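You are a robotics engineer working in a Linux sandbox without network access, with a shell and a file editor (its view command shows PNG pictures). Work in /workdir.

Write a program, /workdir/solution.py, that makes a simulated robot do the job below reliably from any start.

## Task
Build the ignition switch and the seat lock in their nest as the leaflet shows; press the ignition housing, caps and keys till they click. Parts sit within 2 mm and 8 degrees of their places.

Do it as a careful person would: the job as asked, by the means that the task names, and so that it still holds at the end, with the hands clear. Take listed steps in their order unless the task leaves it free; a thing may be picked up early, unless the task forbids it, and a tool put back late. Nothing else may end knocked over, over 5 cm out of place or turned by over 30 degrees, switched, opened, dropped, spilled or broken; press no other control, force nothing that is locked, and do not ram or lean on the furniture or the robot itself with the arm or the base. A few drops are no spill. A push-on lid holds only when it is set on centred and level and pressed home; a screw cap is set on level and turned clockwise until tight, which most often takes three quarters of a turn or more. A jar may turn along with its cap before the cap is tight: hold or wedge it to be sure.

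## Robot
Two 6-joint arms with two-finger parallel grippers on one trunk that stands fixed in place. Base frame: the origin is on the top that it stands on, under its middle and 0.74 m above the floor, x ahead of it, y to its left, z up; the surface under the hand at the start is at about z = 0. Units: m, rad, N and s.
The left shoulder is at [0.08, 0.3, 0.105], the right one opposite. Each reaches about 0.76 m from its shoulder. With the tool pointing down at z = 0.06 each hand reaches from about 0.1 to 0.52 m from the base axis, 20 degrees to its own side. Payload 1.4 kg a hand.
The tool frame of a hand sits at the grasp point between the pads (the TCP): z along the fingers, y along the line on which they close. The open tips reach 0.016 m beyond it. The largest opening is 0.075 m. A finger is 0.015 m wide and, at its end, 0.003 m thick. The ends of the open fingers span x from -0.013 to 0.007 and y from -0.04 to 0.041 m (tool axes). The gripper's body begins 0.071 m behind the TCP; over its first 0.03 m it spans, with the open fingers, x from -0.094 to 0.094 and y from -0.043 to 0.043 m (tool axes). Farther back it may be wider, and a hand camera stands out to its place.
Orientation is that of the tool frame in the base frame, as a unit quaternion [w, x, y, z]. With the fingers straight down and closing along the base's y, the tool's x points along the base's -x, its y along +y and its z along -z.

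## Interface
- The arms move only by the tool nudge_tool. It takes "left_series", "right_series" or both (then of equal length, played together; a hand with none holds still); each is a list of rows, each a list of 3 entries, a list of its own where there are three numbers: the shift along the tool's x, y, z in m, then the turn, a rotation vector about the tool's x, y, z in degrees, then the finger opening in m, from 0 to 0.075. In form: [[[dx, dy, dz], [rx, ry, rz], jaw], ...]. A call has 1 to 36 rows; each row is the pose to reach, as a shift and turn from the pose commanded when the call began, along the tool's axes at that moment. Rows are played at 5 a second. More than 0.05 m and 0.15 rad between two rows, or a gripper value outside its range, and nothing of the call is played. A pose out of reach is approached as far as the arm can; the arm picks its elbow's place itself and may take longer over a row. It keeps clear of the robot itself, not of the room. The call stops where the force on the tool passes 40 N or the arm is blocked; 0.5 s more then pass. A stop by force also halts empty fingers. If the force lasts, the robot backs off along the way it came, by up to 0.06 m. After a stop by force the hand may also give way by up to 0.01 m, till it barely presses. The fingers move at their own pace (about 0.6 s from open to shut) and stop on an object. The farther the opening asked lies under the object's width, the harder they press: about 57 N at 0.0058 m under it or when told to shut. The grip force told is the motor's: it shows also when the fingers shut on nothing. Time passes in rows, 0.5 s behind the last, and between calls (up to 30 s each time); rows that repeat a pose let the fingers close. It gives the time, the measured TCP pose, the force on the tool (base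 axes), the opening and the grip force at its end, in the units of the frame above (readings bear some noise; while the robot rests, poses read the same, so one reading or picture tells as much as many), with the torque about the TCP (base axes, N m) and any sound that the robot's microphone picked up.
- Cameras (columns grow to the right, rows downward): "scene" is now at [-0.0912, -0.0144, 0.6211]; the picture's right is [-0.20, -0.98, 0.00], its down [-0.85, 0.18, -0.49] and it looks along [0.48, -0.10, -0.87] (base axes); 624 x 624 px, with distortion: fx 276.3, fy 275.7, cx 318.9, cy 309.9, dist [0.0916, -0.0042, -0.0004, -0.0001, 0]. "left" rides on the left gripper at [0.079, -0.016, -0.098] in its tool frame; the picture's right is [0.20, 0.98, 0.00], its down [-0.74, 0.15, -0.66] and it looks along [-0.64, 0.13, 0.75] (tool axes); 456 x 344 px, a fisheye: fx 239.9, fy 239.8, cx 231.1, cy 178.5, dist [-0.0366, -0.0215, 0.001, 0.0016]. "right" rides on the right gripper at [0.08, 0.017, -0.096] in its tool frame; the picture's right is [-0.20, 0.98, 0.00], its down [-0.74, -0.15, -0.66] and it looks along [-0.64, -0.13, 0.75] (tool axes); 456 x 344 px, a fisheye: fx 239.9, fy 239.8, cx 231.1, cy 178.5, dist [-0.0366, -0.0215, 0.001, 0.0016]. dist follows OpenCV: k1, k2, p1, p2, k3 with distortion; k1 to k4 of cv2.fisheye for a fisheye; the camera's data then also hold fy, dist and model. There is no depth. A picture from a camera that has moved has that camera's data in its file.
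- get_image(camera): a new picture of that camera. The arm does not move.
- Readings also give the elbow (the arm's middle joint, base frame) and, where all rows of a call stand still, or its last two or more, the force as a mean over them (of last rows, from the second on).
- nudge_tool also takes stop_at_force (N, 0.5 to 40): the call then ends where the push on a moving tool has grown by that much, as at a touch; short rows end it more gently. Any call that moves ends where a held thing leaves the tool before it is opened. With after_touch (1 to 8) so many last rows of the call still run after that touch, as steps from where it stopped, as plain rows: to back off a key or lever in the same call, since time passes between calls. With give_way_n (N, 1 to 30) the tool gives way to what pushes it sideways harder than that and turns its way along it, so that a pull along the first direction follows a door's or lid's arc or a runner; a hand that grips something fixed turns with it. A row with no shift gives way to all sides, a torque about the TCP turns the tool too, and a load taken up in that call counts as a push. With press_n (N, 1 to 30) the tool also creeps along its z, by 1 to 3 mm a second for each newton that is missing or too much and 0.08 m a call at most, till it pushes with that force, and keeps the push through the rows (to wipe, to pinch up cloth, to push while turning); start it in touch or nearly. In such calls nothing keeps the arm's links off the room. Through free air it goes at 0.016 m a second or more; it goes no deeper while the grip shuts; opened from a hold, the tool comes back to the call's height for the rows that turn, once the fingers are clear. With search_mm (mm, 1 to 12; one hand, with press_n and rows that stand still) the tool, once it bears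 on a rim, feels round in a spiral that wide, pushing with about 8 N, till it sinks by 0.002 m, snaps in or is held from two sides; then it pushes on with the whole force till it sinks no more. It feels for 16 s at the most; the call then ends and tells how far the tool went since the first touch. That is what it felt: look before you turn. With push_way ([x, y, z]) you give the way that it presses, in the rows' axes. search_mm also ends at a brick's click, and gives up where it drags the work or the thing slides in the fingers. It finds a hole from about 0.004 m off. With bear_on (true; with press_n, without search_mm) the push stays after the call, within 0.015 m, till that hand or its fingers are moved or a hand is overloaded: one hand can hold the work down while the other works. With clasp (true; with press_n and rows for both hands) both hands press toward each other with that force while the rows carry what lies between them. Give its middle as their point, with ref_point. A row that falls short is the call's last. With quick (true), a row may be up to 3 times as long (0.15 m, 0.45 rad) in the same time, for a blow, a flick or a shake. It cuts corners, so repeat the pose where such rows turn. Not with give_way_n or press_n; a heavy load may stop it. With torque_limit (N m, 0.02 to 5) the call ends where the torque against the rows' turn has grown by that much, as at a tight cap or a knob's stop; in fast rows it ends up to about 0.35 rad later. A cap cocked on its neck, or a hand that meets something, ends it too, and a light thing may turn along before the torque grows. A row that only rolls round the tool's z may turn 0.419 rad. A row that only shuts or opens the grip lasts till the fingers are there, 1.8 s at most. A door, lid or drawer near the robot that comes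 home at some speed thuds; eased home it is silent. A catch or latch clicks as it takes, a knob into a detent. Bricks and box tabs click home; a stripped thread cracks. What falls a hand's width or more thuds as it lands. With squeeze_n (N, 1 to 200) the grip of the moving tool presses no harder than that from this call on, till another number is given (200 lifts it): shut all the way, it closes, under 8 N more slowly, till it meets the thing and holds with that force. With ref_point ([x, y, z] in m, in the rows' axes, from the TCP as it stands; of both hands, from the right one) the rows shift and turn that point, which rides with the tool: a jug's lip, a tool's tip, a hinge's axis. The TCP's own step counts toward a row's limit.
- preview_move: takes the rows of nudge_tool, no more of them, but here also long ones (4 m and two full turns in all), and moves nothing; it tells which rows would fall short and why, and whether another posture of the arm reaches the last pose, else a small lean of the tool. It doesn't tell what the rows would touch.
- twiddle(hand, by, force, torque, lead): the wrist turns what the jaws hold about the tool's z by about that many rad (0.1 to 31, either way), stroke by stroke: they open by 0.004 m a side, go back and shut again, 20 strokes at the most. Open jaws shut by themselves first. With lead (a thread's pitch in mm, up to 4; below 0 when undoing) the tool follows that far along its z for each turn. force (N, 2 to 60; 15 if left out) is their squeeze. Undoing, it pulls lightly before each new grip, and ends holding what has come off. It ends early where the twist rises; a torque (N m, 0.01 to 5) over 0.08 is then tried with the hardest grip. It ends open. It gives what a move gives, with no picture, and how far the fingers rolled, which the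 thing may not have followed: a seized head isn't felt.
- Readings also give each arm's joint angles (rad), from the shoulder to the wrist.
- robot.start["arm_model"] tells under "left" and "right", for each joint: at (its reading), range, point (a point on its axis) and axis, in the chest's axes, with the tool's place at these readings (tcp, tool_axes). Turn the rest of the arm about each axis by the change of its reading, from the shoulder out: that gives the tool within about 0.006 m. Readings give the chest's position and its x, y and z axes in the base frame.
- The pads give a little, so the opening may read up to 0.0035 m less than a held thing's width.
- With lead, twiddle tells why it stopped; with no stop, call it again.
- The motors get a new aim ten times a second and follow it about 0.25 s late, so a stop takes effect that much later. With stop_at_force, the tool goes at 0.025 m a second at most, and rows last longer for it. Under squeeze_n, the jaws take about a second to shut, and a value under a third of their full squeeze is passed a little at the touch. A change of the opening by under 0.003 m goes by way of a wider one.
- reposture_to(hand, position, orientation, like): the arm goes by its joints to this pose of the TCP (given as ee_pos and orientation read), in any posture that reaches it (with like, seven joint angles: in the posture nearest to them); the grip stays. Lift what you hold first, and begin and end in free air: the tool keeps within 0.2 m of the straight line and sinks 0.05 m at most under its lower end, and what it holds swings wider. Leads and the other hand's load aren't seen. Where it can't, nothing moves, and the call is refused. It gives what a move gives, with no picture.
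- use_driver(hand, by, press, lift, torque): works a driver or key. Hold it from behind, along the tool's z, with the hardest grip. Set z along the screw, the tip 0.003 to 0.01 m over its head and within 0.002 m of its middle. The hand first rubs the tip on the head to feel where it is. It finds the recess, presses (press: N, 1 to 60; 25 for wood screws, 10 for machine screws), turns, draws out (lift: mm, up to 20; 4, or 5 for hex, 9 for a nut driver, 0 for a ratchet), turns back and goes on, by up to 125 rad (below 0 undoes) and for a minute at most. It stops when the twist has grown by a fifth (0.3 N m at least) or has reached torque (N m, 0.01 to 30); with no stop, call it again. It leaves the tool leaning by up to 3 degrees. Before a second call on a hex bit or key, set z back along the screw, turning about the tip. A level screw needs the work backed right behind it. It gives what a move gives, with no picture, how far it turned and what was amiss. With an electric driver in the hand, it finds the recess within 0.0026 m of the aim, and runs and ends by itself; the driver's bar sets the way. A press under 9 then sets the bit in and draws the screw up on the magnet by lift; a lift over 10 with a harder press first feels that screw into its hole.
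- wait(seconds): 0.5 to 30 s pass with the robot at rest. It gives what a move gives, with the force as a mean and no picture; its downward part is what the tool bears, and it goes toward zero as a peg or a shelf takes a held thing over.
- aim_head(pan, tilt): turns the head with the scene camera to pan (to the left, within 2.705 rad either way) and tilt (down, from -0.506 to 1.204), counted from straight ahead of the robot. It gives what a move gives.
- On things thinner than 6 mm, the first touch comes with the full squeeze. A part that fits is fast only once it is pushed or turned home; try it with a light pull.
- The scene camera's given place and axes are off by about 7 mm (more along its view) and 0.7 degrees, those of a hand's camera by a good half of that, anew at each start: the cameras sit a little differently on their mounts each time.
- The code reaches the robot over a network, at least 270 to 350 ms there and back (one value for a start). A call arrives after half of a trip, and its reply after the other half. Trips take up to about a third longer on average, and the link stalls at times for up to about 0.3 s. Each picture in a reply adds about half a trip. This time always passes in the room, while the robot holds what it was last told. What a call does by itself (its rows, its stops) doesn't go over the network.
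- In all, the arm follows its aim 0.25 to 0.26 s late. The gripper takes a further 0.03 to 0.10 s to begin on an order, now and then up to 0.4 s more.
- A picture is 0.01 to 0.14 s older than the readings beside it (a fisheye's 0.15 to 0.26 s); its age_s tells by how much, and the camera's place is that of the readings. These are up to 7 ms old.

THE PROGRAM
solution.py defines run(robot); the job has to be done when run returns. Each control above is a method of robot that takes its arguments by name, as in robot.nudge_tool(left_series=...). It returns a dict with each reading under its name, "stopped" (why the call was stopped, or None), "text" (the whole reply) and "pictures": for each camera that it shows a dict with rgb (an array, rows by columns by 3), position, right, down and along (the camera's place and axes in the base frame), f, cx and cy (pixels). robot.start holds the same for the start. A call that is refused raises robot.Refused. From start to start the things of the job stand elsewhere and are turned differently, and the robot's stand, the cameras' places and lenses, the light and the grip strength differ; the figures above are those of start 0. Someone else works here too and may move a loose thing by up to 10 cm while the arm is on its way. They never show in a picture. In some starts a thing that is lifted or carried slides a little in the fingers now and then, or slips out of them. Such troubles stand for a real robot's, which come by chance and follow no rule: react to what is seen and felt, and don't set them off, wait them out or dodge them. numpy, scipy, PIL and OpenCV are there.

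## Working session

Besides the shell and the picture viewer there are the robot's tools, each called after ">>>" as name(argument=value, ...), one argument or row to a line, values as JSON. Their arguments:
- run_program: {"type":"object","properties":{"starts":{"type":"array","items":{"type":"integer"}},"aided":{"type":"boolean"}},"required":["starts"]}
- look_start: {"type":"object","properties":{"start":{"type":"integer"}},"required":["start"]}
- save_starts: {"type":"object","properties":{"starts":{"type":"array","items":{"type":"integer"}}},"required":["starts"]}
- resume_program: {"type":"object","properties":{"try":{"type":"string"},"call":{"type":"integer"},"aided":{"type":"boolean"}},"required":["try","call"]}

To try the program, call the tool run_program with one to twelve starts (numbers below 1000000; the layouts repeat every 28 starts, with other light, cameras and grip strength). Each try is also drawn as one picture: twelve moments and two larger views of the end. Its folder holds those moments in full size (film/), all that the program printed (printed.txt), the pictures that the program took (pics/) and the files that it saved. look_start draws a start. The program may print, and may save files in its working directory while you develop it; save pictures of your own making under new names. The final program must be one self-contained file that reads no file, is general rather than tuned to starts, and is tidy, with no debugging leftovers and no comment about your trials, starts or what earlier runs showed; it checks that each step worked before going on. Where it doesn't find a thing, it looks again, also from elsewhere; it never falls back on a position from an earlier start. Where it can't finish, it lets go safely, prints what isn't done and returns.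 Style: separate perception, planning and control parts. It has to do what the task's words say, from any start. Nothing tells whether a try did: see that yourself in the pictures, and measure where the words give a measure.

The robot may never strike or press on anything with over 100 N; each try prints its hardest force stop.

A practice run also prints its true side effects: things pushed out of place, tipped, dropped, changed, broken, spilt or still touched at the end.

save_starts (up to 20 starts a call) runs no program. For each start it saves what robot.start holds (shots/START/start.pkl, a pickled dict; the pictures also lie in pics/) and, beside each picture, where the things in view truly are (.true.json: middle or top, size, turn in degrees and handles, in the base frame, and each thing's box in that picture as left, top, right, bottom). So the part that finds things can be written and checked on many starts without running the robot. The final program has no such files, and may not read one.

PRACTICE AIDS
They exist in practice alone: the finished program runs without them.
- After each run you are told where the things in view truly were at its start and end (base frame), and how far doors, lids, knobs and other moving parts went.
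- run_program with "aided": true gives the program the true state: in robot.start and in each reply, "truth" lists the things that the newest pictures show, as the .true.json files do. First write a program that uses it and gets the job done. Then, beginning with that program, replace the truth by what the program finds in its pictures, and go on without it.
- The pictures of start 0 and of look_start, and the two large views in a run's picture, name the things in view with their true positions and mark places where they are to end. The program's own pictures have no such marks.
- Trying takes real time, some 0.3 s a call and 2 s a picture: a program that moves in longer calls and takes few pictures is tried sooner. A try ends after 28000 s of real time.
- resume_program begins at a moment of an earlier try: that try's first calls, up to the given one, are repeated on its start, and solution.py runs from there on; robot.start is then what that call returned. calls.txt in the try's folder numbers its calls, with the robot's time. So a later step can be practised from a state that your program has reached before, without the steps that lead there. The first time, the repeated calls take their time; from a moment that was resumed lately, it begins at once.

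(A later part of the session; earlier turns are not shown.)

```bash
cd /workdir; cat > dev/lib.py <<'EOF'
import numpy as np, pickle, os, sys, time
from scipy.spatial.transform import Rotation as Rot
np.set_printoptions(precision=4,suppress=True,linewidth=170)
def qm(q): return Rot.from_quat([q[1],q[2],q[3],q[0]]).as_matrix()
DOWN=np.diag([-1.,1,-1])
def rz(d): return Rot.from_euler('z',d,degrees=True).as_matrix()
def ry(d): return Rot.from_euler('y',d,degrees=True).as_matrix()
def rx(d): return Rot.from_euler('x',d,degrees=True).as_matrix()
def rv(R): return Rot.from_matrix(R).as_rotvec()
def expm(w): return Rot.from_rotvec(w).as_matrix()
Q0=np.array([0,0,np.pi/2,np.pi/2,np.pi/2,0])
LO=np.array([-2.583,-1.536,0.035,-1.536,0.035,-2.059]); HI=np.array([3.019,2.059,3.054,1.536,3.107,2.059])
def chain(h):
    s=1 if h=='left' else -1
    ax=np.array([[0,0,-s],[0,1,0],[0,1,0],[0,1,0],[s,0,0],[0,0,s]],float)
    pt=np.array([[.06,0,-.0409],[.08,0,0],[.08,0,.264],[.325,0,.324],[.3645,0,.25],[.325,0,.2147]])+[0,.3*s,.105]
    return ax,pt,np.array([.281,.3*s,.08375+.105])
def fk(h,q,jac=False):
    ax,pt,tcp=chain(h); R=np.eye(3); t=np.zeros(3); A=[];P=[]
    for i in range(6):
        A.append(R@ax[i]); P.append(R@pt[i]+t)
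        Ri=expm(ax[i]*(q[i]-Q0[i])); t=t+R@(pt[i]-Ri@pt[i]); R=R@Ri
    p=R@tcp+t
    if jac:
        A=np.array(A);P=np.array(P)
        return p,R@DOWN,np.vstack([np.cross(A,p-P).T,A.T])
    return p,R@DOWN
def ik(h,p,R,q=None):
    q=np.array([0,.4,1.4,1.3,1.57,0]) if q is None else np.array(q,float)
    for i in range(60):
        p0,R0,J=fk(h,q,True); e=np.r_[p-p0,rv(R@R0.T)]
        if np.abs(e).max()<1e-7: break
        d=np.linalg.solve(J.T@J+1e-6*np.eye(6),J.T@e); q=q+d*min(1,.4/np.abs(d).max())
    return q,np.abs(e).max()<1e-4 and (q>LO).all() and (q<HI).all()
def joints(r,h): return np.delete(np.array(r[h+'_joint angles']),2)
class Dev:
    def __init__(s,robot):
        s.robot=robot; s.r=robot.start; s.log=[]; s.jaw={h:min(.075,s.r[h+'_opening']) for h in('left','right')}
        s.cmd={h:s.pose(h) for h in('left','right')}; s.truth=s.r.get('truth')
    def pose(s,h): return np.array(s.r[h+'_ee_pos']),qm(s.r[h+'_orientation'])
    def rec(s,r,**k):
        r=dict(r); r.update(k); r['cmd']=dict(s.cmd); s.log.append(r)
        if 'clock' in r: s.r=r
        if r.get('truth'): s.truth=r['truth']
        return r
    def path(s,h,poses,tag=None,**kw):
        p0,R0=s.cmd[h]
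        rows=[[list(R0.T@(p-p0)),list(np.degrees(rv(R0.T@R))),j] for p,R,j in poses]
        r=s.robot.nudge_tool(**{h+'_series':rows},**kw)
        s.cmd[h]=poses[-1][:2]; s.jaw[h]=poses[-1][2]
        if any('out of reach' in k for k in r) or r['stopped']:
            s.r=r; s.cmd[h]=s.pose(h); print('!!',r['stopped'],[v for k,v in r.items() if 'out of reach' in k])
        return s.rec(r,tag=tag,hand=h)
    def go(s,h,p,R=None,jaw=None,hold=1,step=.035,**kw):
        p0,R0=s.cmd[h]; p=np.array(p,float); R=R0 if R is None else R; jaw=s.jaw[h] if jaw is None else jaw
        w=rv(R0.T@R); n=int(max(np.linalg.norm(p-p0)/step,np.linalg.norm(w)/.13))+1
        poses=[(p0+(p-p0)*(i+1)/n,R0@expm(w*(i+1)/n),jaw) for i in range(n)]+[(p,R,jaw)]*hold
        while poses:
            r=s.path(h,poses[:30],**kw); poses=poses[30:]
        return r
    def pic(s,c,tag=None):
        r=s.robot.get_image(camera=c); return s.rec(r,tag=tag,state={k:v for k,v in s.r.items() if k not in('pictures','state','truth','text')})
    def save(s,f='log.pkl'): pickle.dump(s.log,open(f,'wb'))
EOF
cat > solution.py <<'EOF'
import sys; sys.path.insert(0,'/workdir/dev')
from lib import *
def run(robot):
    d=Dev(robot); h='right'
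    P=np.array([0.29,-0.1,0.08])
    d.go(h,P,DOWN,tag='a')
    print(robot.preview_move(right_series=[[[0,0,0.01],[0,0,0],0.07]]))
    print(robot.preview_move(right_series=[[[0,0,-0.3],[0,0,0],0.07]]))
    for i in range(3): d.rec(robot.wait(seconds=1.0),tag='wait',hand=h)
    print(d.r['text'])
    for ax in range(3):
        for k in list(range(1,9))+list(range(7,-9,-1))+list(range(-7,1)):
            p=P.copy(); p[ax]+=k*0.001
            d.go(h,p,hold=0,tag='step%d'%ax)
    rng=np.random.default_rng(0)
    for i in range(30):
        d.go(h,P+rng.uniform(-.02,.02,3),expm(rng.uniform(-.1,.1,3))@DOWN,tag='rand')
    d.save()
EOF
```

```text
(no output)
```

>>> run_program(
  starts=[0,1],
)

```text
start 0: the program ran to its end; ended at 145 s after 132 calls; force stops 0; side effects: none; picture: runs/005_start0/film.png
truly, at the start (base frame, m): contact block middle [0.387, -0.18, 0.01], turned 18.0 degrees; seat lock housing middle [0.256, -0.431, 0.015], turned -177.0 degrees; greased barrel middle [0.188, 0.0, 0.017], turned 46.0 degrees; greased barrel middle [0.369, -0.058, 0.017], turned 121.0 degrees; ignition housing middle [0.177, 0.218, 0.015], turned -167.0 degrees; black face cap middle [0.34, 0.027, 0.008], turned 103.0 degrees; silver face cap middle [0.324, -0.226, 0.008], turned 14.0 degrees; scooter key middle [0.333, -0.331, 0.031], turned -90.0 degrees; scooter key middle [0.333, -0.373, 0.031], turned -90.0 degrees; stock carton middle [0.65, 0.38, 0.045], turned -84.0 degrees; leaflet middle [0.585, -0.039, 0.133], turned -90.0 degrees; stock carton middle [0.66, -0.57, 0.045], turned -94.0 degrees
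truly, at the end (base frame, m): contact block middle [0.387, -0.18, 0.01], turned 18.0 degrees; seat lock housing middle [0.256, -0.431, 0.015], turned -177.0 degrees; greased barrel middle [0.188, 0.0, 0.017], turned 46.0 degrees; greased barrel middle [0.369, -0.058, 0.017], turned 121.0 degrees; ignition housing middle [0.177, 0.218, 0.015], turned -167.0 degrees; black face cap middle [0.34, 0.027, 0.008], turned 103.0 degrees; silver face cap middle [0.324, -0.226, 0.008], turned 14.0 degrees; scooter key middle [0.333, -0.331, 0.031], turned -90.0 degrees; scooter key middle [0.333, -0.373, 0.031], turned -90.0 degrees; leaflet middle [0.585, -0.039, 0.133], turned -90.0 degrees; stock carton middle [0.65, 0.38, 0.045], turned -84.0 degrees
{'stopped': None, 'text': 'every row is in reach', 'every row is in reach': '', 'pictures': {}}
{'stopped': None, 'text': 'right hand would fall short: row 1 (row 1: joint 4 at its end (1 is at the shoulder); short by 0.211 m and 0.0 rad; no clear posture reaches the last pose from here)', 'right hand would fall short': 'row 1 (row 1: joint 4 at its end (1 is at the shoulder); short by 0.211 m and 0.0 rad; no clear posture reaches the last pose from here)', 'pictures': {}}
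clock: 8.3
left_ee_pos: [0.3954, 0.2956, 0.1227]
left_orientation: [-0.006, 0.0, 1.0, -0.003]
left_force: [0.3, 0.5, -0.3]
left_mean force: [-0.22, -0.12, 0.19]
left_wrist_torque: [0.02, -0.05, 0.01]
left_opening: 0.0751
left_grasp_force: 0.0
left_joint angles: [0.009, 0.433, 0.0, 1.307, 1.414, 1.566, 0.01]
left_elbow: [0.1894, 0.297, 0.3467]
right_ee_pos: [0.2896, -0.0998, 0.082]
right_orientation: [0.0, -0.003, 1.0, 0.006]
right_force: [0.5, 0.4, 0.3]
right_mean force: [0.29, 0.1, 0.42]
right_wrist_torque: [0.02, 0.03, 0.02]
right_opening: 0.0751
right_grasp_force: 0.1
right_joint angles: [0.627, 0.262, 0.0, 1.7, 1.175, 1.56, 0.621]
right_elbow: [0.1306, -0.2461, 0.3604]
chest position: [-0.0001, 0.0, 0.1051]
chest axes: [[1.0, 0.0, 0.0], [0.0, 1.0, 0.0], [0.0, 0.0, 1.0]]
head pan, tilt: [-0.206, 1.052]

start 1: the program ran to its end; ended at 150 s after 132 calls; force stops 0; side effects: none; picture: runs/005_start1/film.png
truly, at the start (base frame, m): contact block middle [0.371, -0.154, 0.01], turned -11.0 degrees; seat lock housing middle [0.413, 0.061, 0.015], turned -157.0 degrees; greased barrel middle [0.304, 0.293, 0.017], turned 76.0 degrees; greased barrel middle [0.458, 0.24, 0.017], turned -153.0 degrees; ignition housing middle [0.297, 0.123, 0.015], turned 72.0 degrees; black face cap middle [0.298, 0.202, 0.008], turned -147.0 degrees; silver face cap middle [0.183, 0.077, 0.008], turned -50.0 degrees; scooter key middle [0.333, -0.281, 0.031], turned -90.0 degrees; scooter key middle [0.333, -0.323, 0.031], turned -90.0 degrees; stock carton middle [0.65, 0.43, 0.045], turned -84.0 degrees; leaflet middle [0.592, -0.029, 0.133], turned -99.0 degrees; stock carton middle [0.66, -0.52, 0.045], turned -94.0 degrees
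truly, at the end (base frame, m): contact block middle [0.371, -0.154, 0.01], turned -11.0 degrees; seat lock housing middle [0.413, 0.061, 0.015], turned -157.0 degrees; greased barrel middle [0.304, 0.293, 0.017], turned 76.0 degrees; greased barrel middle [0.458, 0.24, 0.017], turned -153.0 degrees; ignition housing middle [0.297, 0.123, 0.015], turned 72.0 degrees; black face cap middle [0.298, 0.202, 0.008], turned -147.0 degrees; silver face cap middle [0.183, 0.077, 0.008], turned -50.0 degrees; scooter key middle [0.333, -0.281, 0.031], turned -90.0 degrees; scooter key middle [0.333, -0.323, 0.031], turned -90.0 degrees; leaflet middle [0.592, -0.029, 0.133], turned -99.0 degrees; stock carton middle [0.65, 0.43, 0.045], turned -84.0 degrees
{'stopped': None, 'text': 'every row is in reach', 'every row is in reach': '', 'pictures': {}}
{'stopped': None, 'text': 'right hand would fall short: row 1 (row 1: joint 4 at its end (1 is at the shoulder); short by 0.21 m and 0.0 rad; no clear posture reaches the last pose from here)', 'right hand would fall short': 'row 1 (row 1: joint 4 at its end (1 is at the shoulder); short by 0.21 m and 0.0 rad; no clear posture reaches the last pose from here)', 'pictures': {}}
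clock: 8.3
left_ee_pos: [0.3964, 0.2952, 0.132]
left_orientation: [-0.004, 0.0, 1.0, -0.004]
left_force: [-0.3, 0.1, -0.3]
left_mean force: [0.14, 0.02, 0.0]
left_wrist_torque: [-0.01, -0.03, 0.0]
left_opening: 0.0749
left_grasp_force: 0.2
left_joint angles: [0.01, 0.438, 0.0, 1.262, 1.45, 1.564, 0.01]
left_elbow: [0.1949, 0.2981, 0.3439]
right_ee_pos: [0.2925, -0.0983, 0.0814]
right_orientation: [0.0, 0.001, 1.0, 0.006]
right_force: [0.5, -0.4, 0.2]
right_mean force: [-0.12, -0.27, 0.57]
right_wrist_torque: [0.0, 0.0, 0.02]
right_opening: 0.075
right_grasp_force: 0.2
right_joint angles: [0.625, 0.271, 0.0, 1.689, 1.173, 1.56, 0.627]
right_elbow: [0.1322, -0.2474, 0.3596]
chest position: [-0.0, 0.0001, 0.1047]
chest axes: [[1.0, 0.0, 0.0], [0.0, 1.0, 0.0], [0.0, 0.0, 1.0]]
head pan, tilt: [-0.042, 1.148]
```

```bash
cd /workdir; ls -la --time-style=full-iso runs/005_start*/{solution.py,log.pkl}; cat > dev/plot.py <<'EOF'
import numpy as np, cv2
COL=[(0,0,220),(0,160,0),(220,0,0),(0,170,220),(200,0,200),(160,160,0),(0,0,0)]
def plot(series,w=900,h=220,title='',xs=None,dots=False):
    im=np.full((h,w,3),255,np.uint8); series=[np.asarray(s,float) for s in series]
    lo=min(np.nanmin(s) for s in series); hi=max(np.nanmax(s) for s in series)+1e-9
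    Y=lambda v:int(h-12-(v-lo)/(hi-lo)*(h-24))
    if lo<0<hi: cv2.line(im,(0,Y(0)),(w,Y(0)),(200,200,200))
    for k,s in enumerate(series):
        x=np.arange(len(s)) if xs is None else np.asarray(xs[k] if isinstance(xs,list) else xs,float)
        xl,xh=(x.min(),x.max()) if not isinstance(xs,list) else (min(map(np.min,xs)),max(map(np.max,xs)))
        pts=[(int(50+(a-xl)/(xh-xl+1e-9)*(w-60)),Y(b)) for a,b in zip(x,s) if np.isfinite(b)]
        if not dots: cv2.polylines(im,[np.array(pts)],False,COL[k%7],1,cv2.LINE_AA)
        for p in pts: cv2.circle(im,p,2,COL[k%7],-1)
    for t,p in (('%.3g'%hi,(0,14)),('%.3g'%lo,(0,h-6)),(title+' x:%.3g..%.3g'%(xl,xh),(100,14))): cv2.putText(im,t,p,0,.45,(0,0,0))
    cv2.rectangle(im,(0,0),(w-1,h-1),(0,0,0)); return im
EOF
cat > dev/a1.py <<'EOF'
from lib import *; from plot import *
cols=[]
for run in ('005_start0','005_start1'):
    L=[r for r in pickle.load(open(f'../runs/{run}/log.pkl','rb')) if r.get('hand')]
    h='right'; qc=np.array([ik(h,*r['cmd'][h])[0] for r in L]); q=np.array([ik(h,np.array(r[h+'_ee_pos']),qm(r[h+'_orientation']))[0] for r in L]); qr=np.array([joints(r,h) for r in L])
    cols.append(np.vstack([plot([(qc[:,j]-qc[0,j])[:100]*1000,(qr[:,j]-qc[0,j])[:100]*1000,(qr[:,j]-qc[:,j])*1000],title='j%d'%j,h=190) for j in range(6)]))
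cv2.imwrite('/tmp/a.png',np.hstack(cols))
EOF
cd dev; python3 a1.py
```

```text
-rw-r--r-- 1 agent agent 272953 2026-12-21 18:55:16.730610289 +0000 runs/005_start0/log.pkl
-rw-r--r-- 1 agent agent    745 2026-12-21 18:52:59.332758856 +0000 runs/005_start0/solution.py
-rw-r--r-- 1 agent agent 272809 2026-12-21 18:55:24.312935085 +0000 runs/005_start1/log.pkl
-rw-r--r-- 1 agent agent    745 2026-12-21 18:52:59.363339549 +0000 runs/005_start1/solution.py
```

View /tmp/a.png

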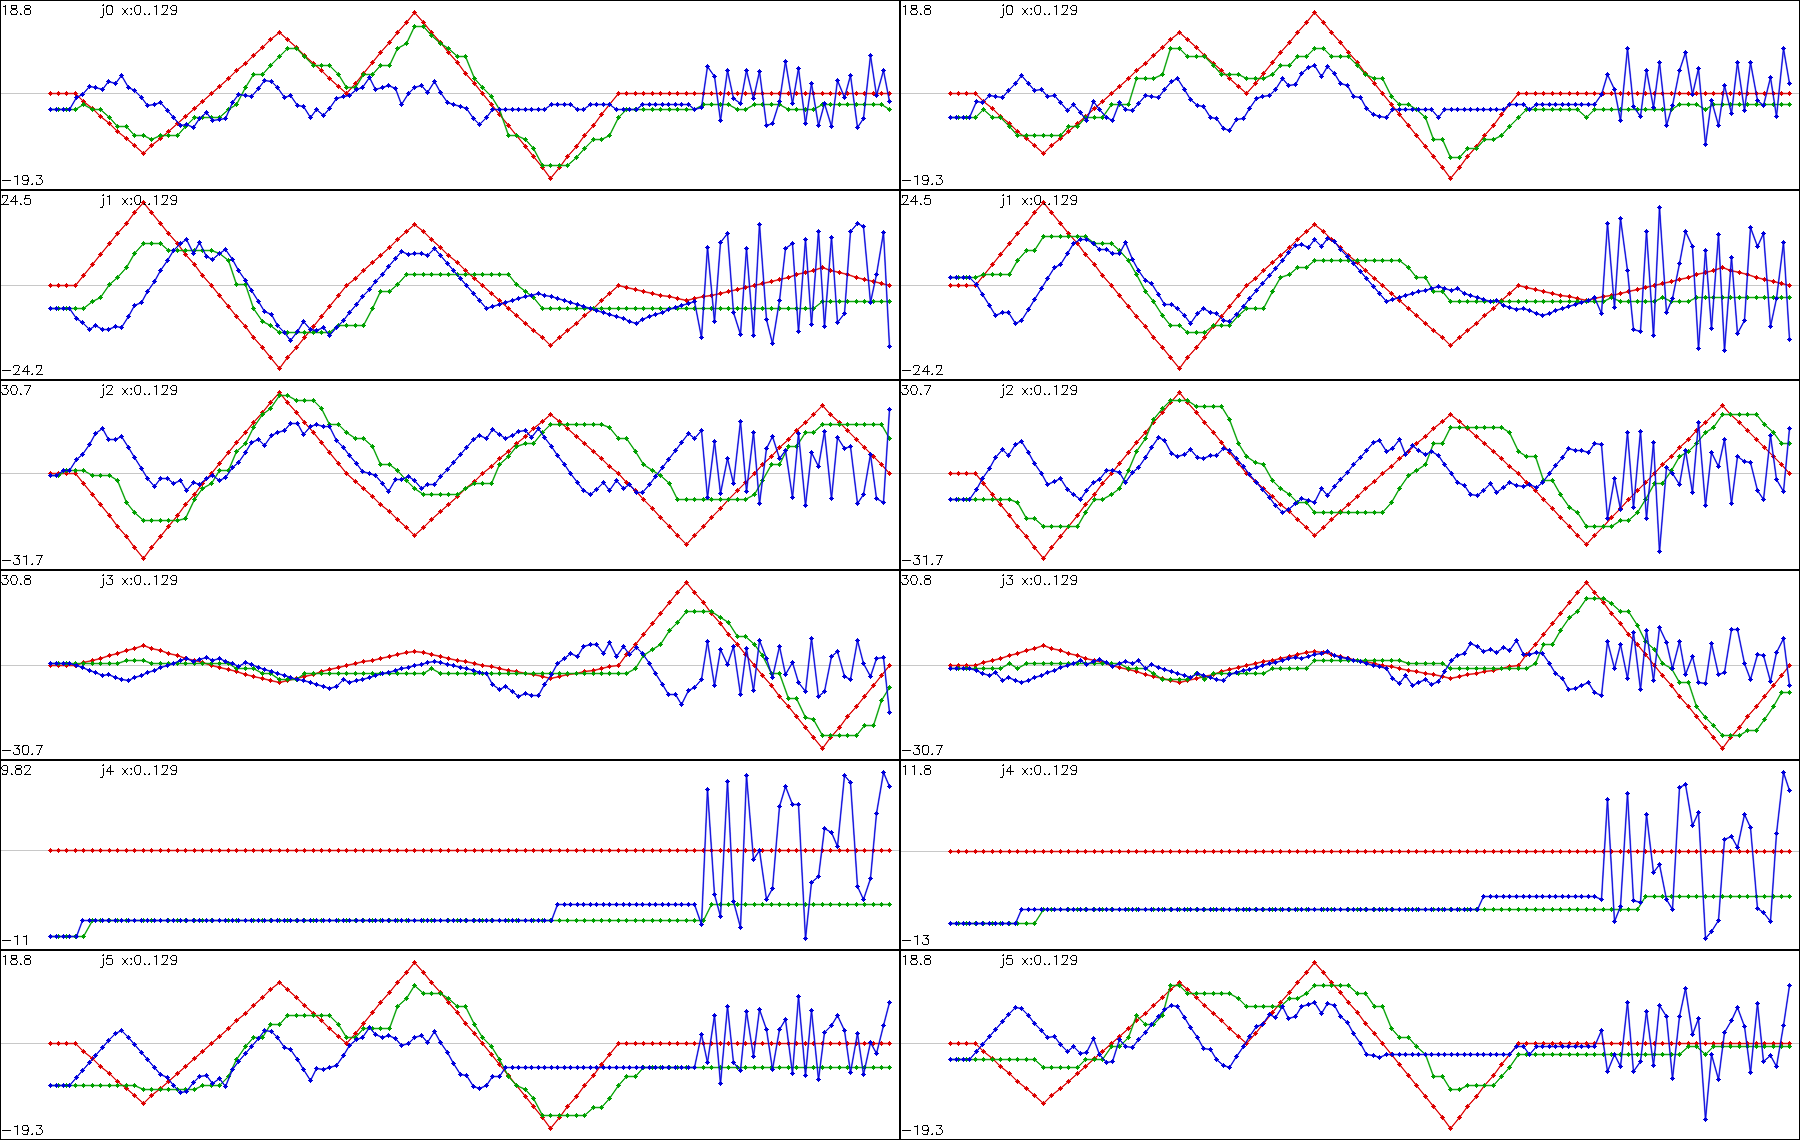

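```bash
cd /workdir; cat >> dev/lib.py <<'EOF'
BASE={'left':np.array([.06,.3]),'right':np.array([.06,-.3])}
CAMP={'left':np.array([.0787,-.016,-.0972]),'right':np.array([.0787,.0165,-.0967])}
def view_pose(h,T,az,pitch,back,z):
    """camera at height z, `back` behind T in direction az; tool pitched by pitch"""
    R=rz(az)@ry(-pitch)@DOWN
    c=np.array([T[0]-back*np.cos(np.radians(az)),T[1]-back*np.sin(np.radians(az)),z])
    return c-R@CAMP[h],R
def radial(h,T): v=np.array(T[:2])-BASE[h]; return np.degrees(np.arctan2(v[1],v[0]))
def thing(d,name,k=0): return [t for t in d.truth if t['name']==name][k]
EOF
cat > solution.py <<'EOF'
import sys; sys.path.insert(0,'/workdir/dev')
from lib import *
def run(robot):
    d=Dev(robot)
    T=[t for t in d.truth if t['size'][2]<0.06]
    k=[t for t in T if t['name']=='scooter key'][0]['centre']
    T=[t for t in T if t['name']!='scooter key']+[dict(name='key',centre=k),dict(name='nestI',centre=[k[0]-.04,k[1]+.275,0]),dict(name='nestS',centre=[k[0]-.04,k[1]+.185,0])]
    for h in ('right','left'):
        for t in T:
            c=np.array(t['centre']); r=np.linalg.norm(c[:2]-BASE[h])
            o='left' if h=='right' else 'right'
            if r>np.linalg.norm(c[:2]-BASE[o]) and not (r<.43): continue
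            if r<.25 or c[0]>.42: continue
            az=radial(h,c)
            for da,pitch,back,z in ((0,45,.05,.062),(0,15,.035,.10)):
                if t['name']=='key': z+=.03
                p,R=view_pose(h,c,az+da,pitch,back,z)
                if p[2]<.055 and pitch<30: p[2]=.055
                if not ik(h,p,R)[1] or p[0]>.47: print('skip',t['name'],h,p); continue
                q=d.cmd[h][0].copy(); q[2]=.11; d.go(h,q,hold=0)
                d.go(h,[p[0],p[1],.11],R,hold=0); d.go(h,p,R); d.pic(h,tag=t['name'])
        q=d.cmd[h][0].copy(); q[2]=.12; d.go(h,q,hold=0)
        d.go(h,[.33,.33 if h=='left' else -.33,.13],DOWN)
    d.save()
EOF
cat > dev/cam.py <<'EOF'
import numpy as np, cv2, pickle
def project(pic,P,R=None,c=None):
    R=np.array([pic['right'],pic['down'],pic['along']]).T if R is None else R; c=pic['position'] if c is None else c
    X=(np.asarray(P,float)-c)@R; return proj_cam(pic,X)
def proj_cam(pic,X):
    k=pic['dist']; r=np.hypot(X[...,0],X[...,1])+1e-12
    if pic['model']=='fisheye':
        t=np.arctan2(r,X[...,2]); t2=t*t; s=t*(1+t2*(k[0]+t2*(k[1]+t2*(k[2]+t2*k[3]))))/r
        x,y=X[...,0]*s,X[...,1]*s
    else:
        a,b=X[...,0]/X[...,2],X[...,1]/X[...,2]; r2=a*a+b*b; s=1+r2*(k[0]+r2*(k[1]+r2*k[4]))
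        x=a*s+2*k[2]*a*b+k[3]*(r2+2*a*a); y=b*s+k[2]*(r2+2*b*b)+2*k[3]*a*b
    return np.stack([pic['f']*x+pic['cx'],pic['fy']*y+pic['cy']],-1)
def virtual(pic,T,half=0.03,n=400,up=(0,0,1)):
    """pinhole view aimed at T, upright"""
    c=pic['position']; z=np.array(T)-c; D=np.linalg.norm(z); z/=D; x=np.cross(z,up); x/=np.linalg.norm(x); y=np.cross(z,x)
    g=np.linspace(-half,half,n); u,v=np.meshgrid(g,g); P=np.array(T)+u[...,None]*x+v[...,None]*y
    uv=project(pic,P).astype(np.float32)
    return cv2.remap(pic['rgb'],uv[...,0],uv[...,1],cv2.INTER_CUBIC)
def gam(im,g=0.7): return (255*(im/255.)**g).astype(np.uint8)
def sheet(ims,cols,f='/tmp/a.png',labels=None):
    ims=[np.ascontiguousarray(i) for i in ims]
    if labels:
        for i,l in zip(ims,labels): cv2.putText(i,str(l),(3,14),0,.45,(255,255,0))
    while len(ims)%cols: ims.append(np.zeros_like(ims[0]))
    cv2.imwrite(f,np.vstack([np.hstack(ims[i:i+cols]) for i in range(0,len(ims),cols)])[...,::-1])
def pics(run):
    return [(r,k,p) for r in pickle.load(open(f'/workdir/runs/{run}/log.pkl','rb')) for k,p in r['pictures'].items()]
EOF
```

```text
(no output)
```

>>> run_program(
  starts=[4,6,12,20],
  aided=true,
)

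```text
start 4: the program ran to its end; ended at 114 s after 80 calls; force stops 0; side effects: none; picture: runs/006_start4/film.png
truly, at the start (base frame, m): contact block middle [0.227, 0.129, 0.01], turned 43.0 degrees; seat lock housing middle [0.356, 0.103, 0.015], turned -157.0 degrees; greased barrel middle [0.134, -0.07, 0.017], turned 54.0 degrees; greased barrel middle [0.397, 0.216, 0.017], turned -166.0 degrees; ignition housing middle [0.285, 0.32, 0.015], turned -119.0 degrees; black face cap middle [0.343, -0.206, 0.008], turned 158.0 degrees; silver face cap middle [0.135, -0.009, 0.008], turned 30.0 degrees; scooter key middle [0.333, -0.281, 0.031], turned -90.0 degrees; scooter key middle [0.333, -0.323, 0.031], turned -90.0 degrees; stock carton middle [0.65, 0.43, 0.045], turned -84.0 degrees; leaflet middle [0.56, -0.016, 0.133], turned -96.0 degrees; stock carton middle [0.66, -0.52, 0.045], turned -94.0 degrees
truly, at the end (base frame, m): contact block middle [0.227, 0.129, 0.01], turned 43.0 degrees; seat lock housing middle [0.356, 0.103, 0.015], turned -157.0 degrees; greased barrel middle [0.134, -0.07, 0.017], turned 54.0 degrees; greased barrel middle [0.397, 0.216, 0.017], turned -166.0 degrees; ignition housing middle [0.285, 0.32, 0.015], turned -119.0 degrees; black face cap middle [0.343, -0.206, 0.008], turned 158.0 degrees; silver face cap middle [0.135, -0.009, 0.008], turned 30.0 degrees; scooter key middle [0.333, -0.281, 0.031], turned -90.0 degrees; scooter key middle [0.333, -0.323, 0.031], turned -90.0 degrees; stock carton middle [0.65, 0.43, 0.045], turned -84.0 degrees; leaflet middle [0.56, -0.016, 0.133], turned -96.0 degrees; stock carton middle [0.66, -0.52, 0.045], turned -94.0 degrees
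skip greased barrel left [0.473  0.2135 0.0489]

start 6: the program ran to its end; ended at 81 s after 60 calls; force stops 0; side effects: none; picture: runs/006_start6/film.png
truly, at the start (base frame, m): contact block middle [0.134, 0.078, 0.01], turned -177.0 degrees; seat lock housing middle [0.255, -0.213, 0.015], turned -14.0 degrees; greased barrel middle [0.376, 0.14, 0.017], turned -4.0 degrees; greased barrel middle [0.41, 0.043, 0.017], turned -101.0 degrees; ignition housing middle [0.238, 0.136, 0.015], turned 95.0 degrees; black face cap middle [0.348, -0.076, 0.008], turned 16.0 degrees; silver face cap middle [0.418, -0.048, 0.008], turned -149.0 degrees; scooter key middle [0.333, -0.181, 0.031], turned -90.0 degrees; scooter key middle [0.333, -0.223, 0.031], turned -90.0 degrees; leaflet middle [0.57, 0.113, 0.133], turned -95.0 degrees; stock carton middle [0.66, -0.42, 0.045], turned -94.0 degrees; stock carton middle [0.65, 0.53, 0.045], turned -84.0 degrees
truly, at the end (base frame, m): contact block middle [0.134, 0.078, 0.01], turned -177.0 degrees; seat lock housing middle [0.255, -0.213, 0.015], turned -14.0 degrees; greased barrel middle [0.376, 0.14, 0.017], turned -4.0 degrees; greased barrel middle [0.41, 0.043, 0.017], turned -101.0 degrees; ignition housing middle [0.238, 0.136, 0.015], turned 95.0 degrees; black face cap middle [0.348, -0.076, 0.008], turned 16.0 degrees; silver face cap middle [0.418, -0.048, 0.008], turned -149.0 degrees; scooter key middle [0.333, -0.181, 0.031], turned -90.0 degrees; scooter key middle [0.333, -0.223, 0.031], turned -90.0 degrees; leaflet middle [0.57, 0.113, 0.133], turned -95.0 degrees; stock carton middle [0.66, -0.42, 0.045], turned -94.0 degrees; stock carton middle [0.65, 0.53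, 0.045], turned -84.0 degrees
skip silver face cap right [ 0.488  -0.0189  0.0493]
skip silver face cap right [ 0.4815 -0.0235  0.055 ]
skip greased barrel left [0.4794 0.0119 0.0489]
skip greased barrel left [0.4728 0.0167 0.055 ]

start 12: the program ran to its end; ended at 131 s after 92 calls; force stops 0; side effects: none; picture: runs/006_start12/film.png
truly, at the start (base frame, m): contact block middle [0.375, 0.131, 0.01], turned 23.0 degrees; seat lock housing middle [0.325, -0.094, 0.015], turned 77.0 degrees; greased barrel middle [0.239, 0.157, 0.017], turned 16.0 degrees; greased barrel middle [0.186, -0.007, 0.017], turned -149.0 degrees; ignition housing middle [0.304, 0.356, 0.015], turned 20.0 degrees; black face cap middle [0.39, 0.053, 0.008], turned -100.0 degrees; silver face cap middle [0.276, -0.164, 0.008], turned -76.0 degrees; scooter key middle [0.283, -0.231, 0.031], turned -90.0 degrees; scooter key middle [0.283, -0.273, 0.031], turned -90.0 degrees; stock carton middle [0.6, 0.48, 0.045], turned -84.0 degrees; stock carton middle [0.61, -0.47, 0.045], turned -94.0 degrees; leaflet middle [0.558, 0.031, 0.133], turned -95.0 degrees
truly, at the end (base frame, m): contact block middle [0.375, 0.131, 0.01], turned 23.0 degrees; seat lock housing middle [0.325, -0.094, 0.015], turned 77.0 degrees; greased barrel middle [0.239, 0.157, 0.017], turned 16.0 degrees; greased barrel middle [0.186, -0.007, 0.017], turned -149.0 degrees; ignition housing middle [0.304, 0.356, 0.015], turned 20.0 degrees; black face cap middle [0.39, 0.053, 0.008], turned -100.0 degrees; silver face cap middle [0.276, -0.164, 0.008], turned -76.0 degrees; scooter key middle [0.283, -0.231, 0.031], turned -90.0 degrees; scooter key middle [0.283, -0.273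, 0.031], turned -90.0 degrees; stock carton middle [0.6, 0.48, 0.045], turned -84.0 degrees; stock carton middle [0.61, -0.47, 0.045], turned -94.0 degrees; leaflet middle [0.571, 0.027, 0.133], turned -94.0 degrees

start 20: the program ran to its end; ended at 121 s after 88 calls; force stops 0; side effects: none; picture: runs/006_start20/film.png
truly, at the start (base frame, m): contact block middle [0.434, 0.081, 0.01], turned -146.0 degrees; seat lock housing middle [0.286, 0.115, 0.015], turned -78.0 degrees; greased barrel middle [0.401, -0.095, 0.017], turned 180.0 degrees; greased barrel middle [0.19, -0.046, 0.017], turned -47.0 degrees; ignition housing middle [0.193, 0.203, 0.015], turned -111.0 degrees; black face cap middle [0.369, -0.205, 0.008], turned -16.0 degrees; silver face cap middle [0.208, -0.098, 0.008], turned -45.0 degrees; scooter key middle [0.333, -0.281, 0.031], turned -90.0 degrees; scooter key middle [0.333, -0.323, 0.031], turned -90.0 degrees; leaflet middle [0.572, -0.184, 0.133], turned -86.0 degrees; stock carton middle [0.65, 0.43, 0.045], turned -84.0 degrees; stock carton middle [0.66, -0.52, 0.045], turned -94.0 degrees
truly, at the end (base frame, m): contact block middle [0.434, 0.081, 0.01], turned -146.0 degrees; seat lock housing middle [0.286, 0.115, 0.015], turned -78.0 degrees; greased barrel middle [0.401, -0.095, 0.017], turned 180.0 degrees; greased barrel middle [0.19, -0.046, 0.017], turned -47.0 degrees; ignition housing middle [0.193, 0.203, 0.015], turned -111.0 degrees; black face cap middle [0.369, -0.205, 0.008], turned -16.0 degrees; silver face cap middle [0.241, -0.171, 0.008], turned -41.0 degrees; scooter key middle [0.333, -0.281, 0.031], turned -90.0 degrees; scooter key middle [0.333, -0.323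, 0.031], turned -90.0 degrees; leaflet middle [0.584, -0.183, 0.133], turned -88.0 degrees; stock carton middle [0.65, 0.43, 0.045], turned -84.0 degrees; stock carton middle [0.66, -0.52, 0.045], turned -94.0 degrees
skip greased barrel right [ 0.4729 -0.071   0.0493]
```

```bash
cd /workdir/dev; cat > v1.py <<'EOF'
from cam import *
import sys
by={}
for s in (4,6,12,20):
    for r,k,p in pics(f'006_start{s}'):
        ts=[t for t in r['truth'] if t['name']==r['tag'] or (r['tag'] in('key','nestI','nestS') and t['name']=='scooter key')]
        if not ts: print('no',r['tag']); continue
        if r['tag'].startswith('nest'):
            c=np.array(max(ts,key=lambda t:t['centre'][1])['centre'])+[-.04,.275 if r['tag']=='nestI' else .185,-.02]; t=ts[0]
        else:
            t=min(ts,key=lambda t:np.linalg.norm(t['centre']-p['position'])); c=np.array(t['centre'])
        v=c-p['position']; az=np.degrees(np.arctan2(v[1],v[0]))
        by.setdefault(r['tag'],[]).append((gam(virtual(p,c,.04 if r['tag'] in ('nestI','ignition housing') else .032,380)),'s%d rel yaw %d'%(s,(t['yaw']-az+180)%360-180)))
for k,v in by.items():
    v=v[:10]
    sheet([a for a,b in v],4 if len(v)<=8 else 5,'/tmp/%s.png'%k.replace(' ','_'),[b for a,b in v]); print(k,len(v))
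EOF
python3 v1.py
```

```text
black face cap 8
silver face cap 10
key 6
nestI 10
nestS 10
seat lock housing 6
greased barrel 10
contact block 4
ignition housing 2
```

View /tmp/greased_barrel.png

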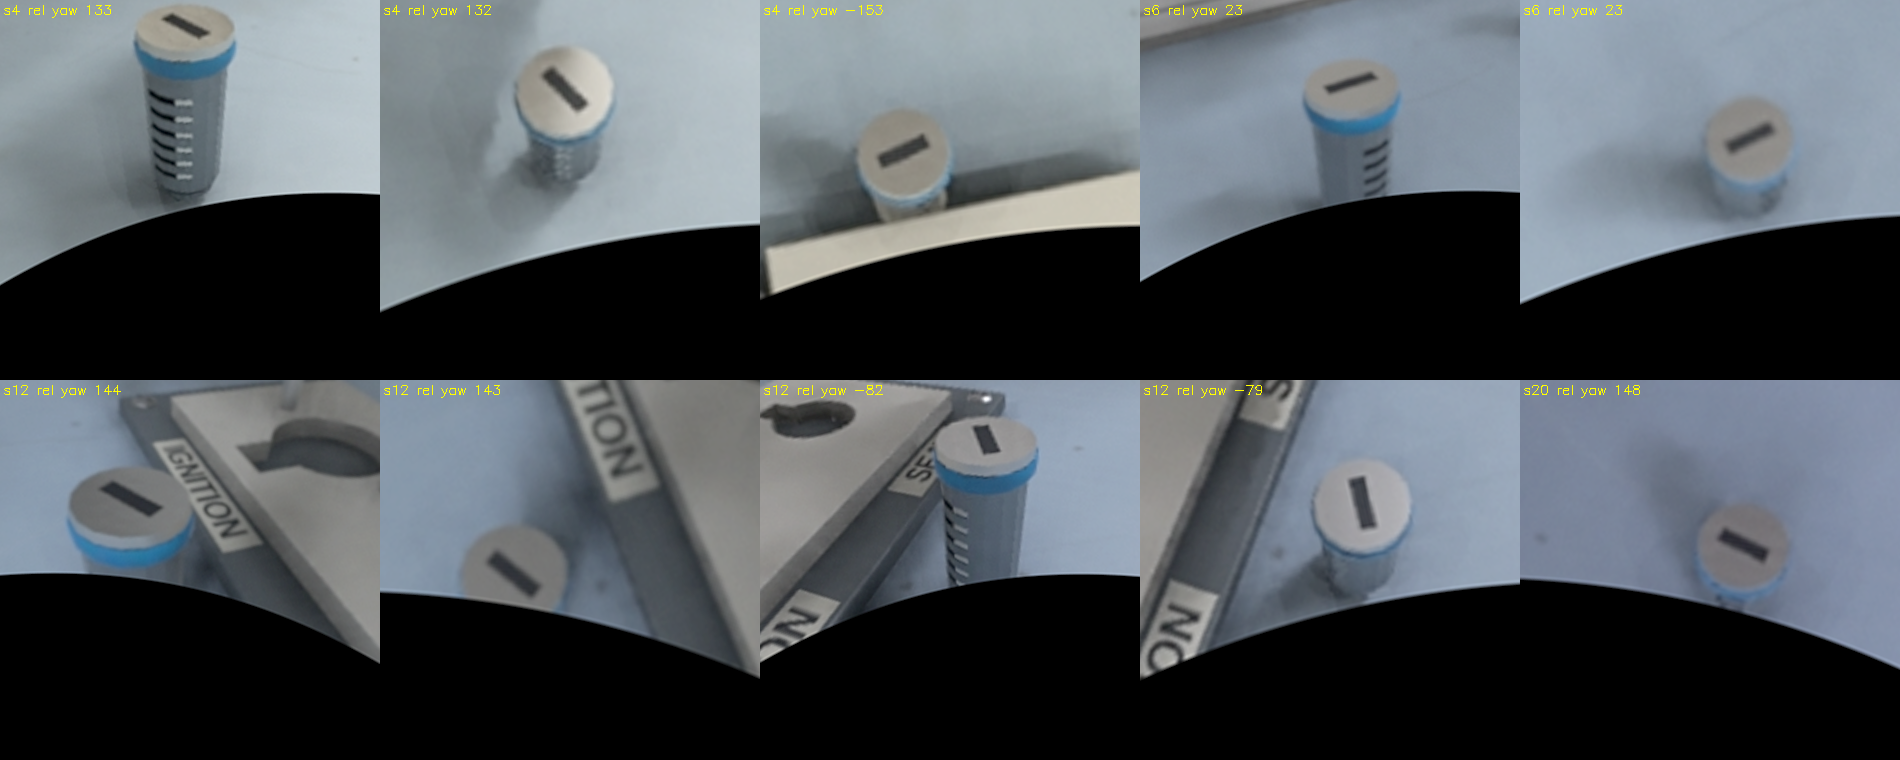

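View /tmp/seat_lock_housing.png

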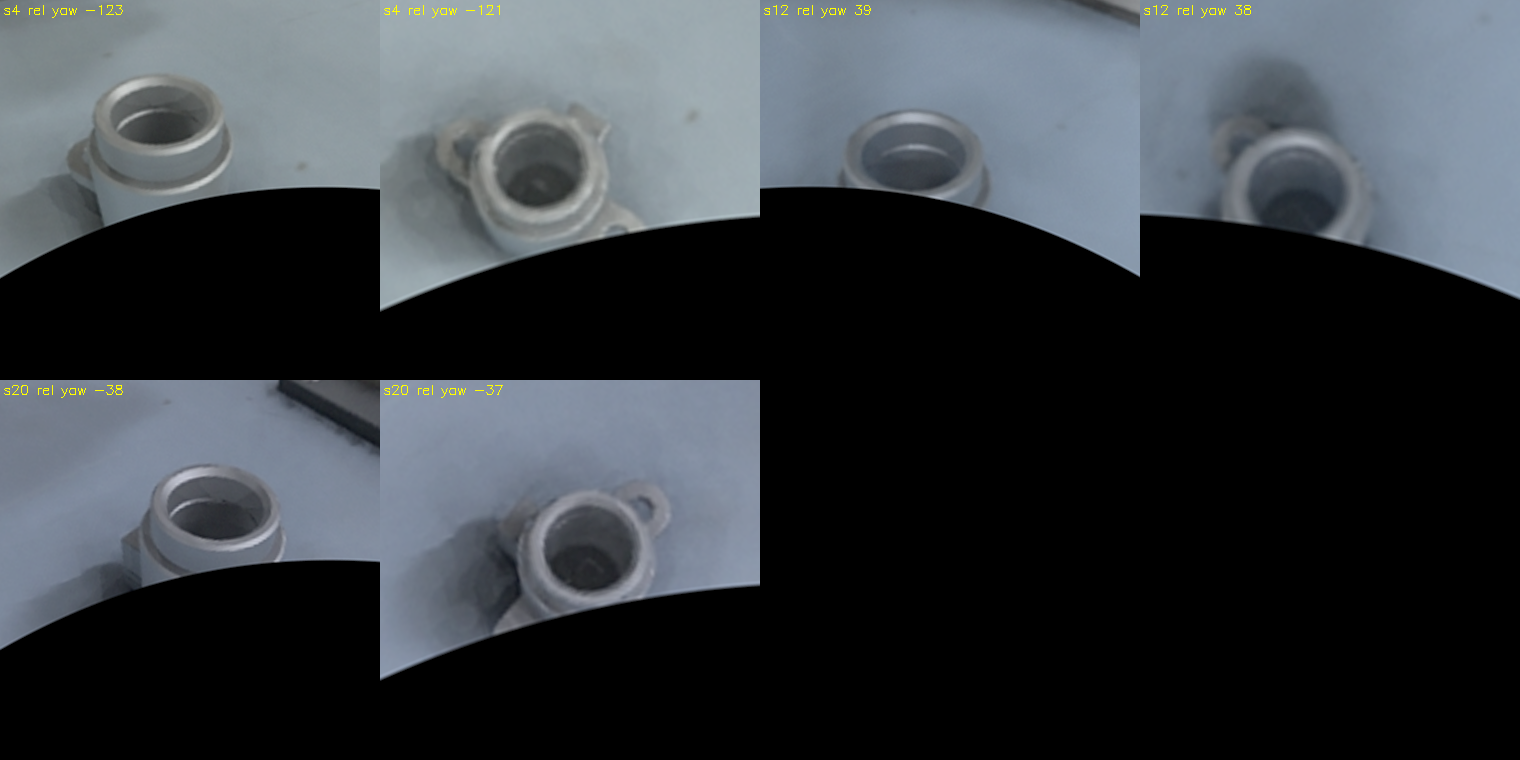

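```bash
cd /tmp; python3 -c "
import cv2,numpy as np
a=[cv2.imread(f'/tmp/{n}.png') for n in ('contact_block','ignition_housing','black_face_cap','silver_face_cap','key','nestI','nestS')]
rows=[a[0][:260,:1520],np.hstack([a[1][:260,:760],a[4][:260,:760]]),a[2][:260,:1520],a[3][:260,:1520],a[5][:260,:1520],a[6][:260,:1520]]
cv2.imwrite('/tmp/a.png',np.vstack(rows))"
```

```text
(no output)
```

View /tmp/a.png

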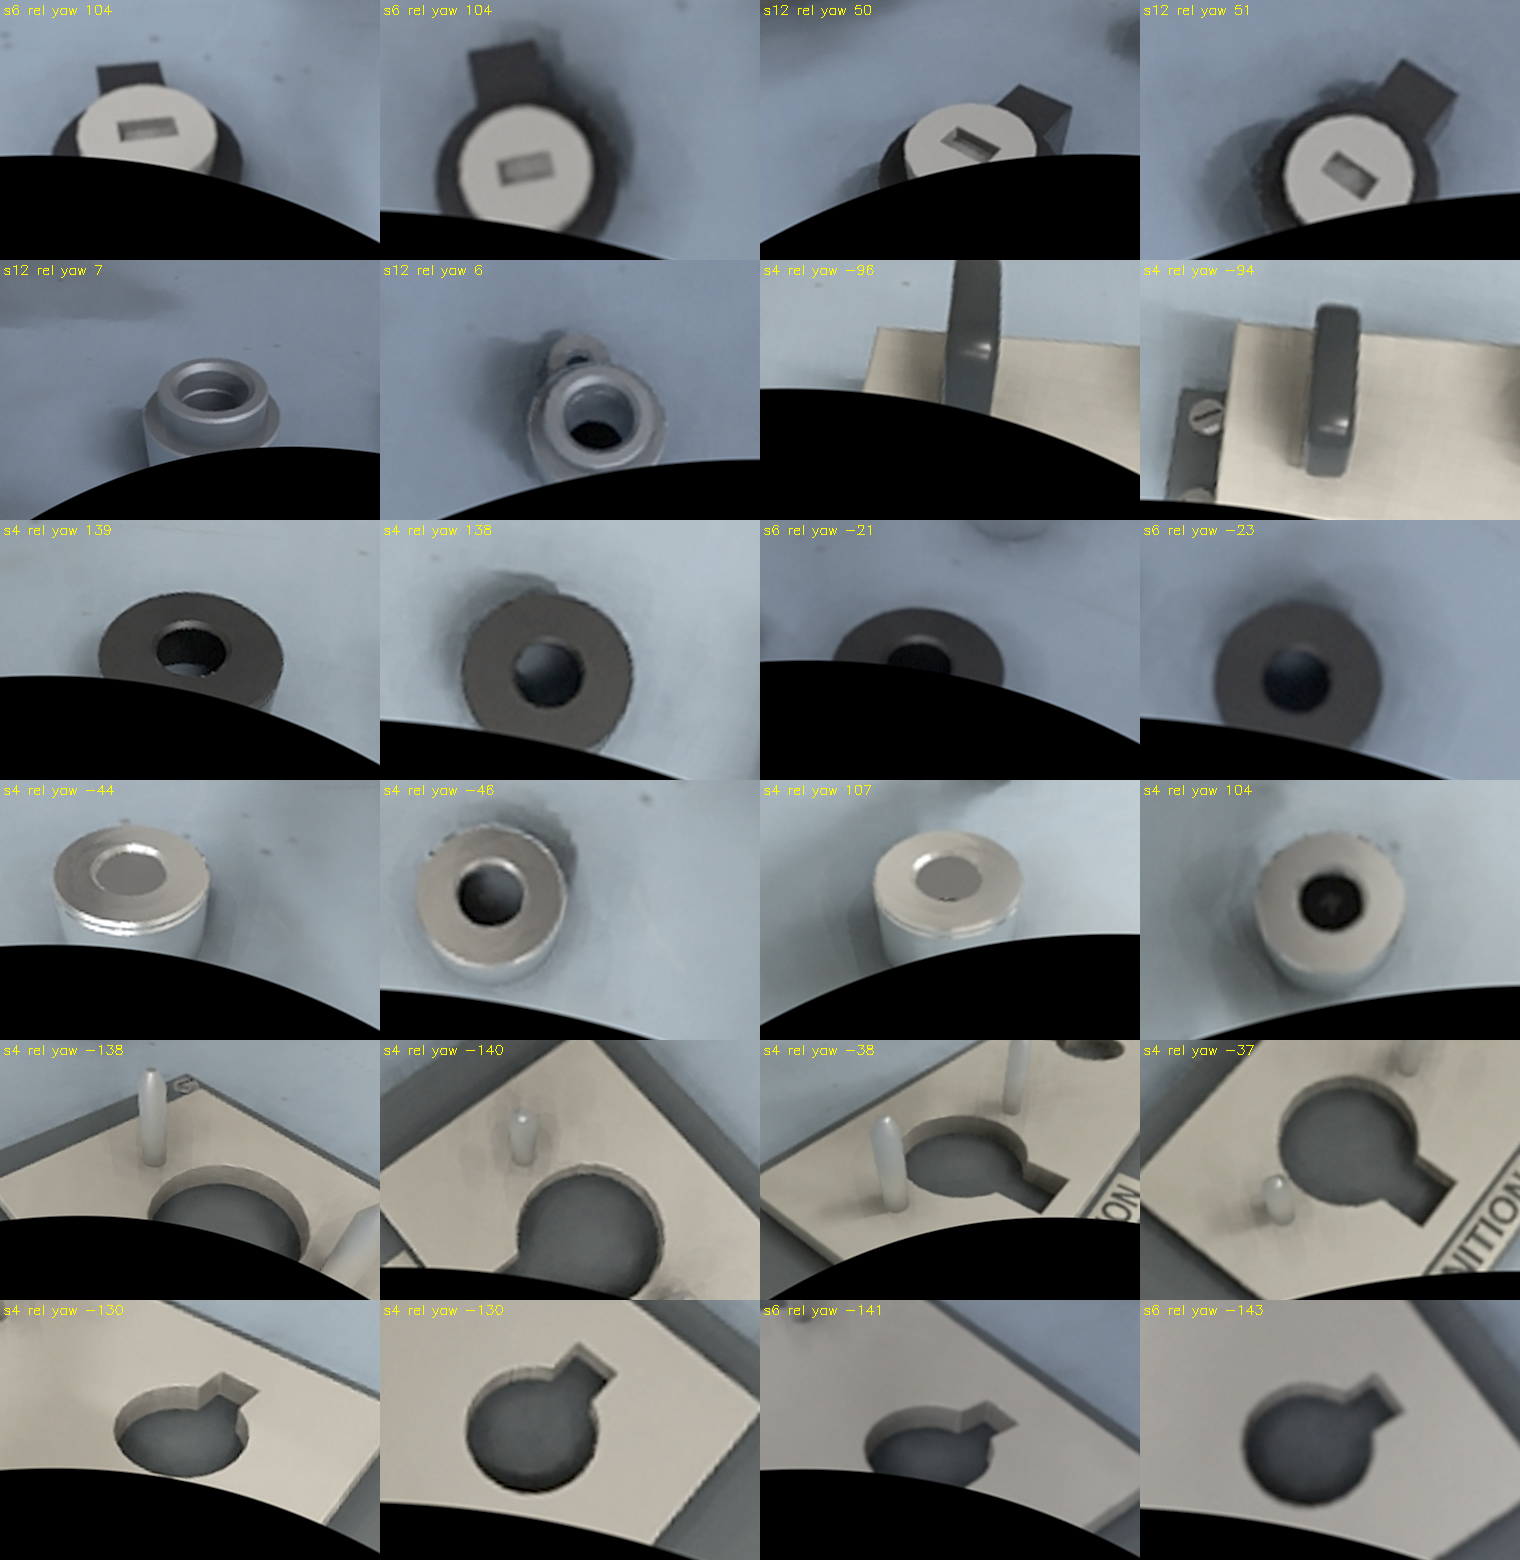

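```bash
cd /workdir/dev; cat >> cam.py <<'EOF'
def ortho(pic,c,z,half=(.06,.11),res=.00025,R=None,pos=None,grid=0):
    xs=np.arange(half[0],-half[0],-res); ys=np.arange(half[1],-half[1],-res)
    X,Y=np.meshgrid(xs,ys,indexing='ij'); P=np.stack([X+c[0],Y+c[1],X*0+z],-1)
    uv=project(pic,P,R,pos).astype(np.float32); im=cv2.remap(pic['rgb'],uv[...,0],uv[...,1],cv2.INTER_CUBIC)
    if grid:
        for v in np.arange(-20,21)*grid:
            i=int(round((half[0]-v)/res)); j=int(round((half[1]-v)/res)); col=(255,0,0) if v==0 else (255,255,0)
            if 0<=i<im.shape[0]: im[i,::4]=col
            if 0<=j<im.shape[1]: im[::4,j]=col
    return im
EOF
python3 -c "
from cam import *
P=pics('004_start0')
sheet([gam(ortho(P[i][2],(.29,-.1),.009,grid=.01)) for i in (6,7,9,11)],2)
"
```

```text
(no output)
```

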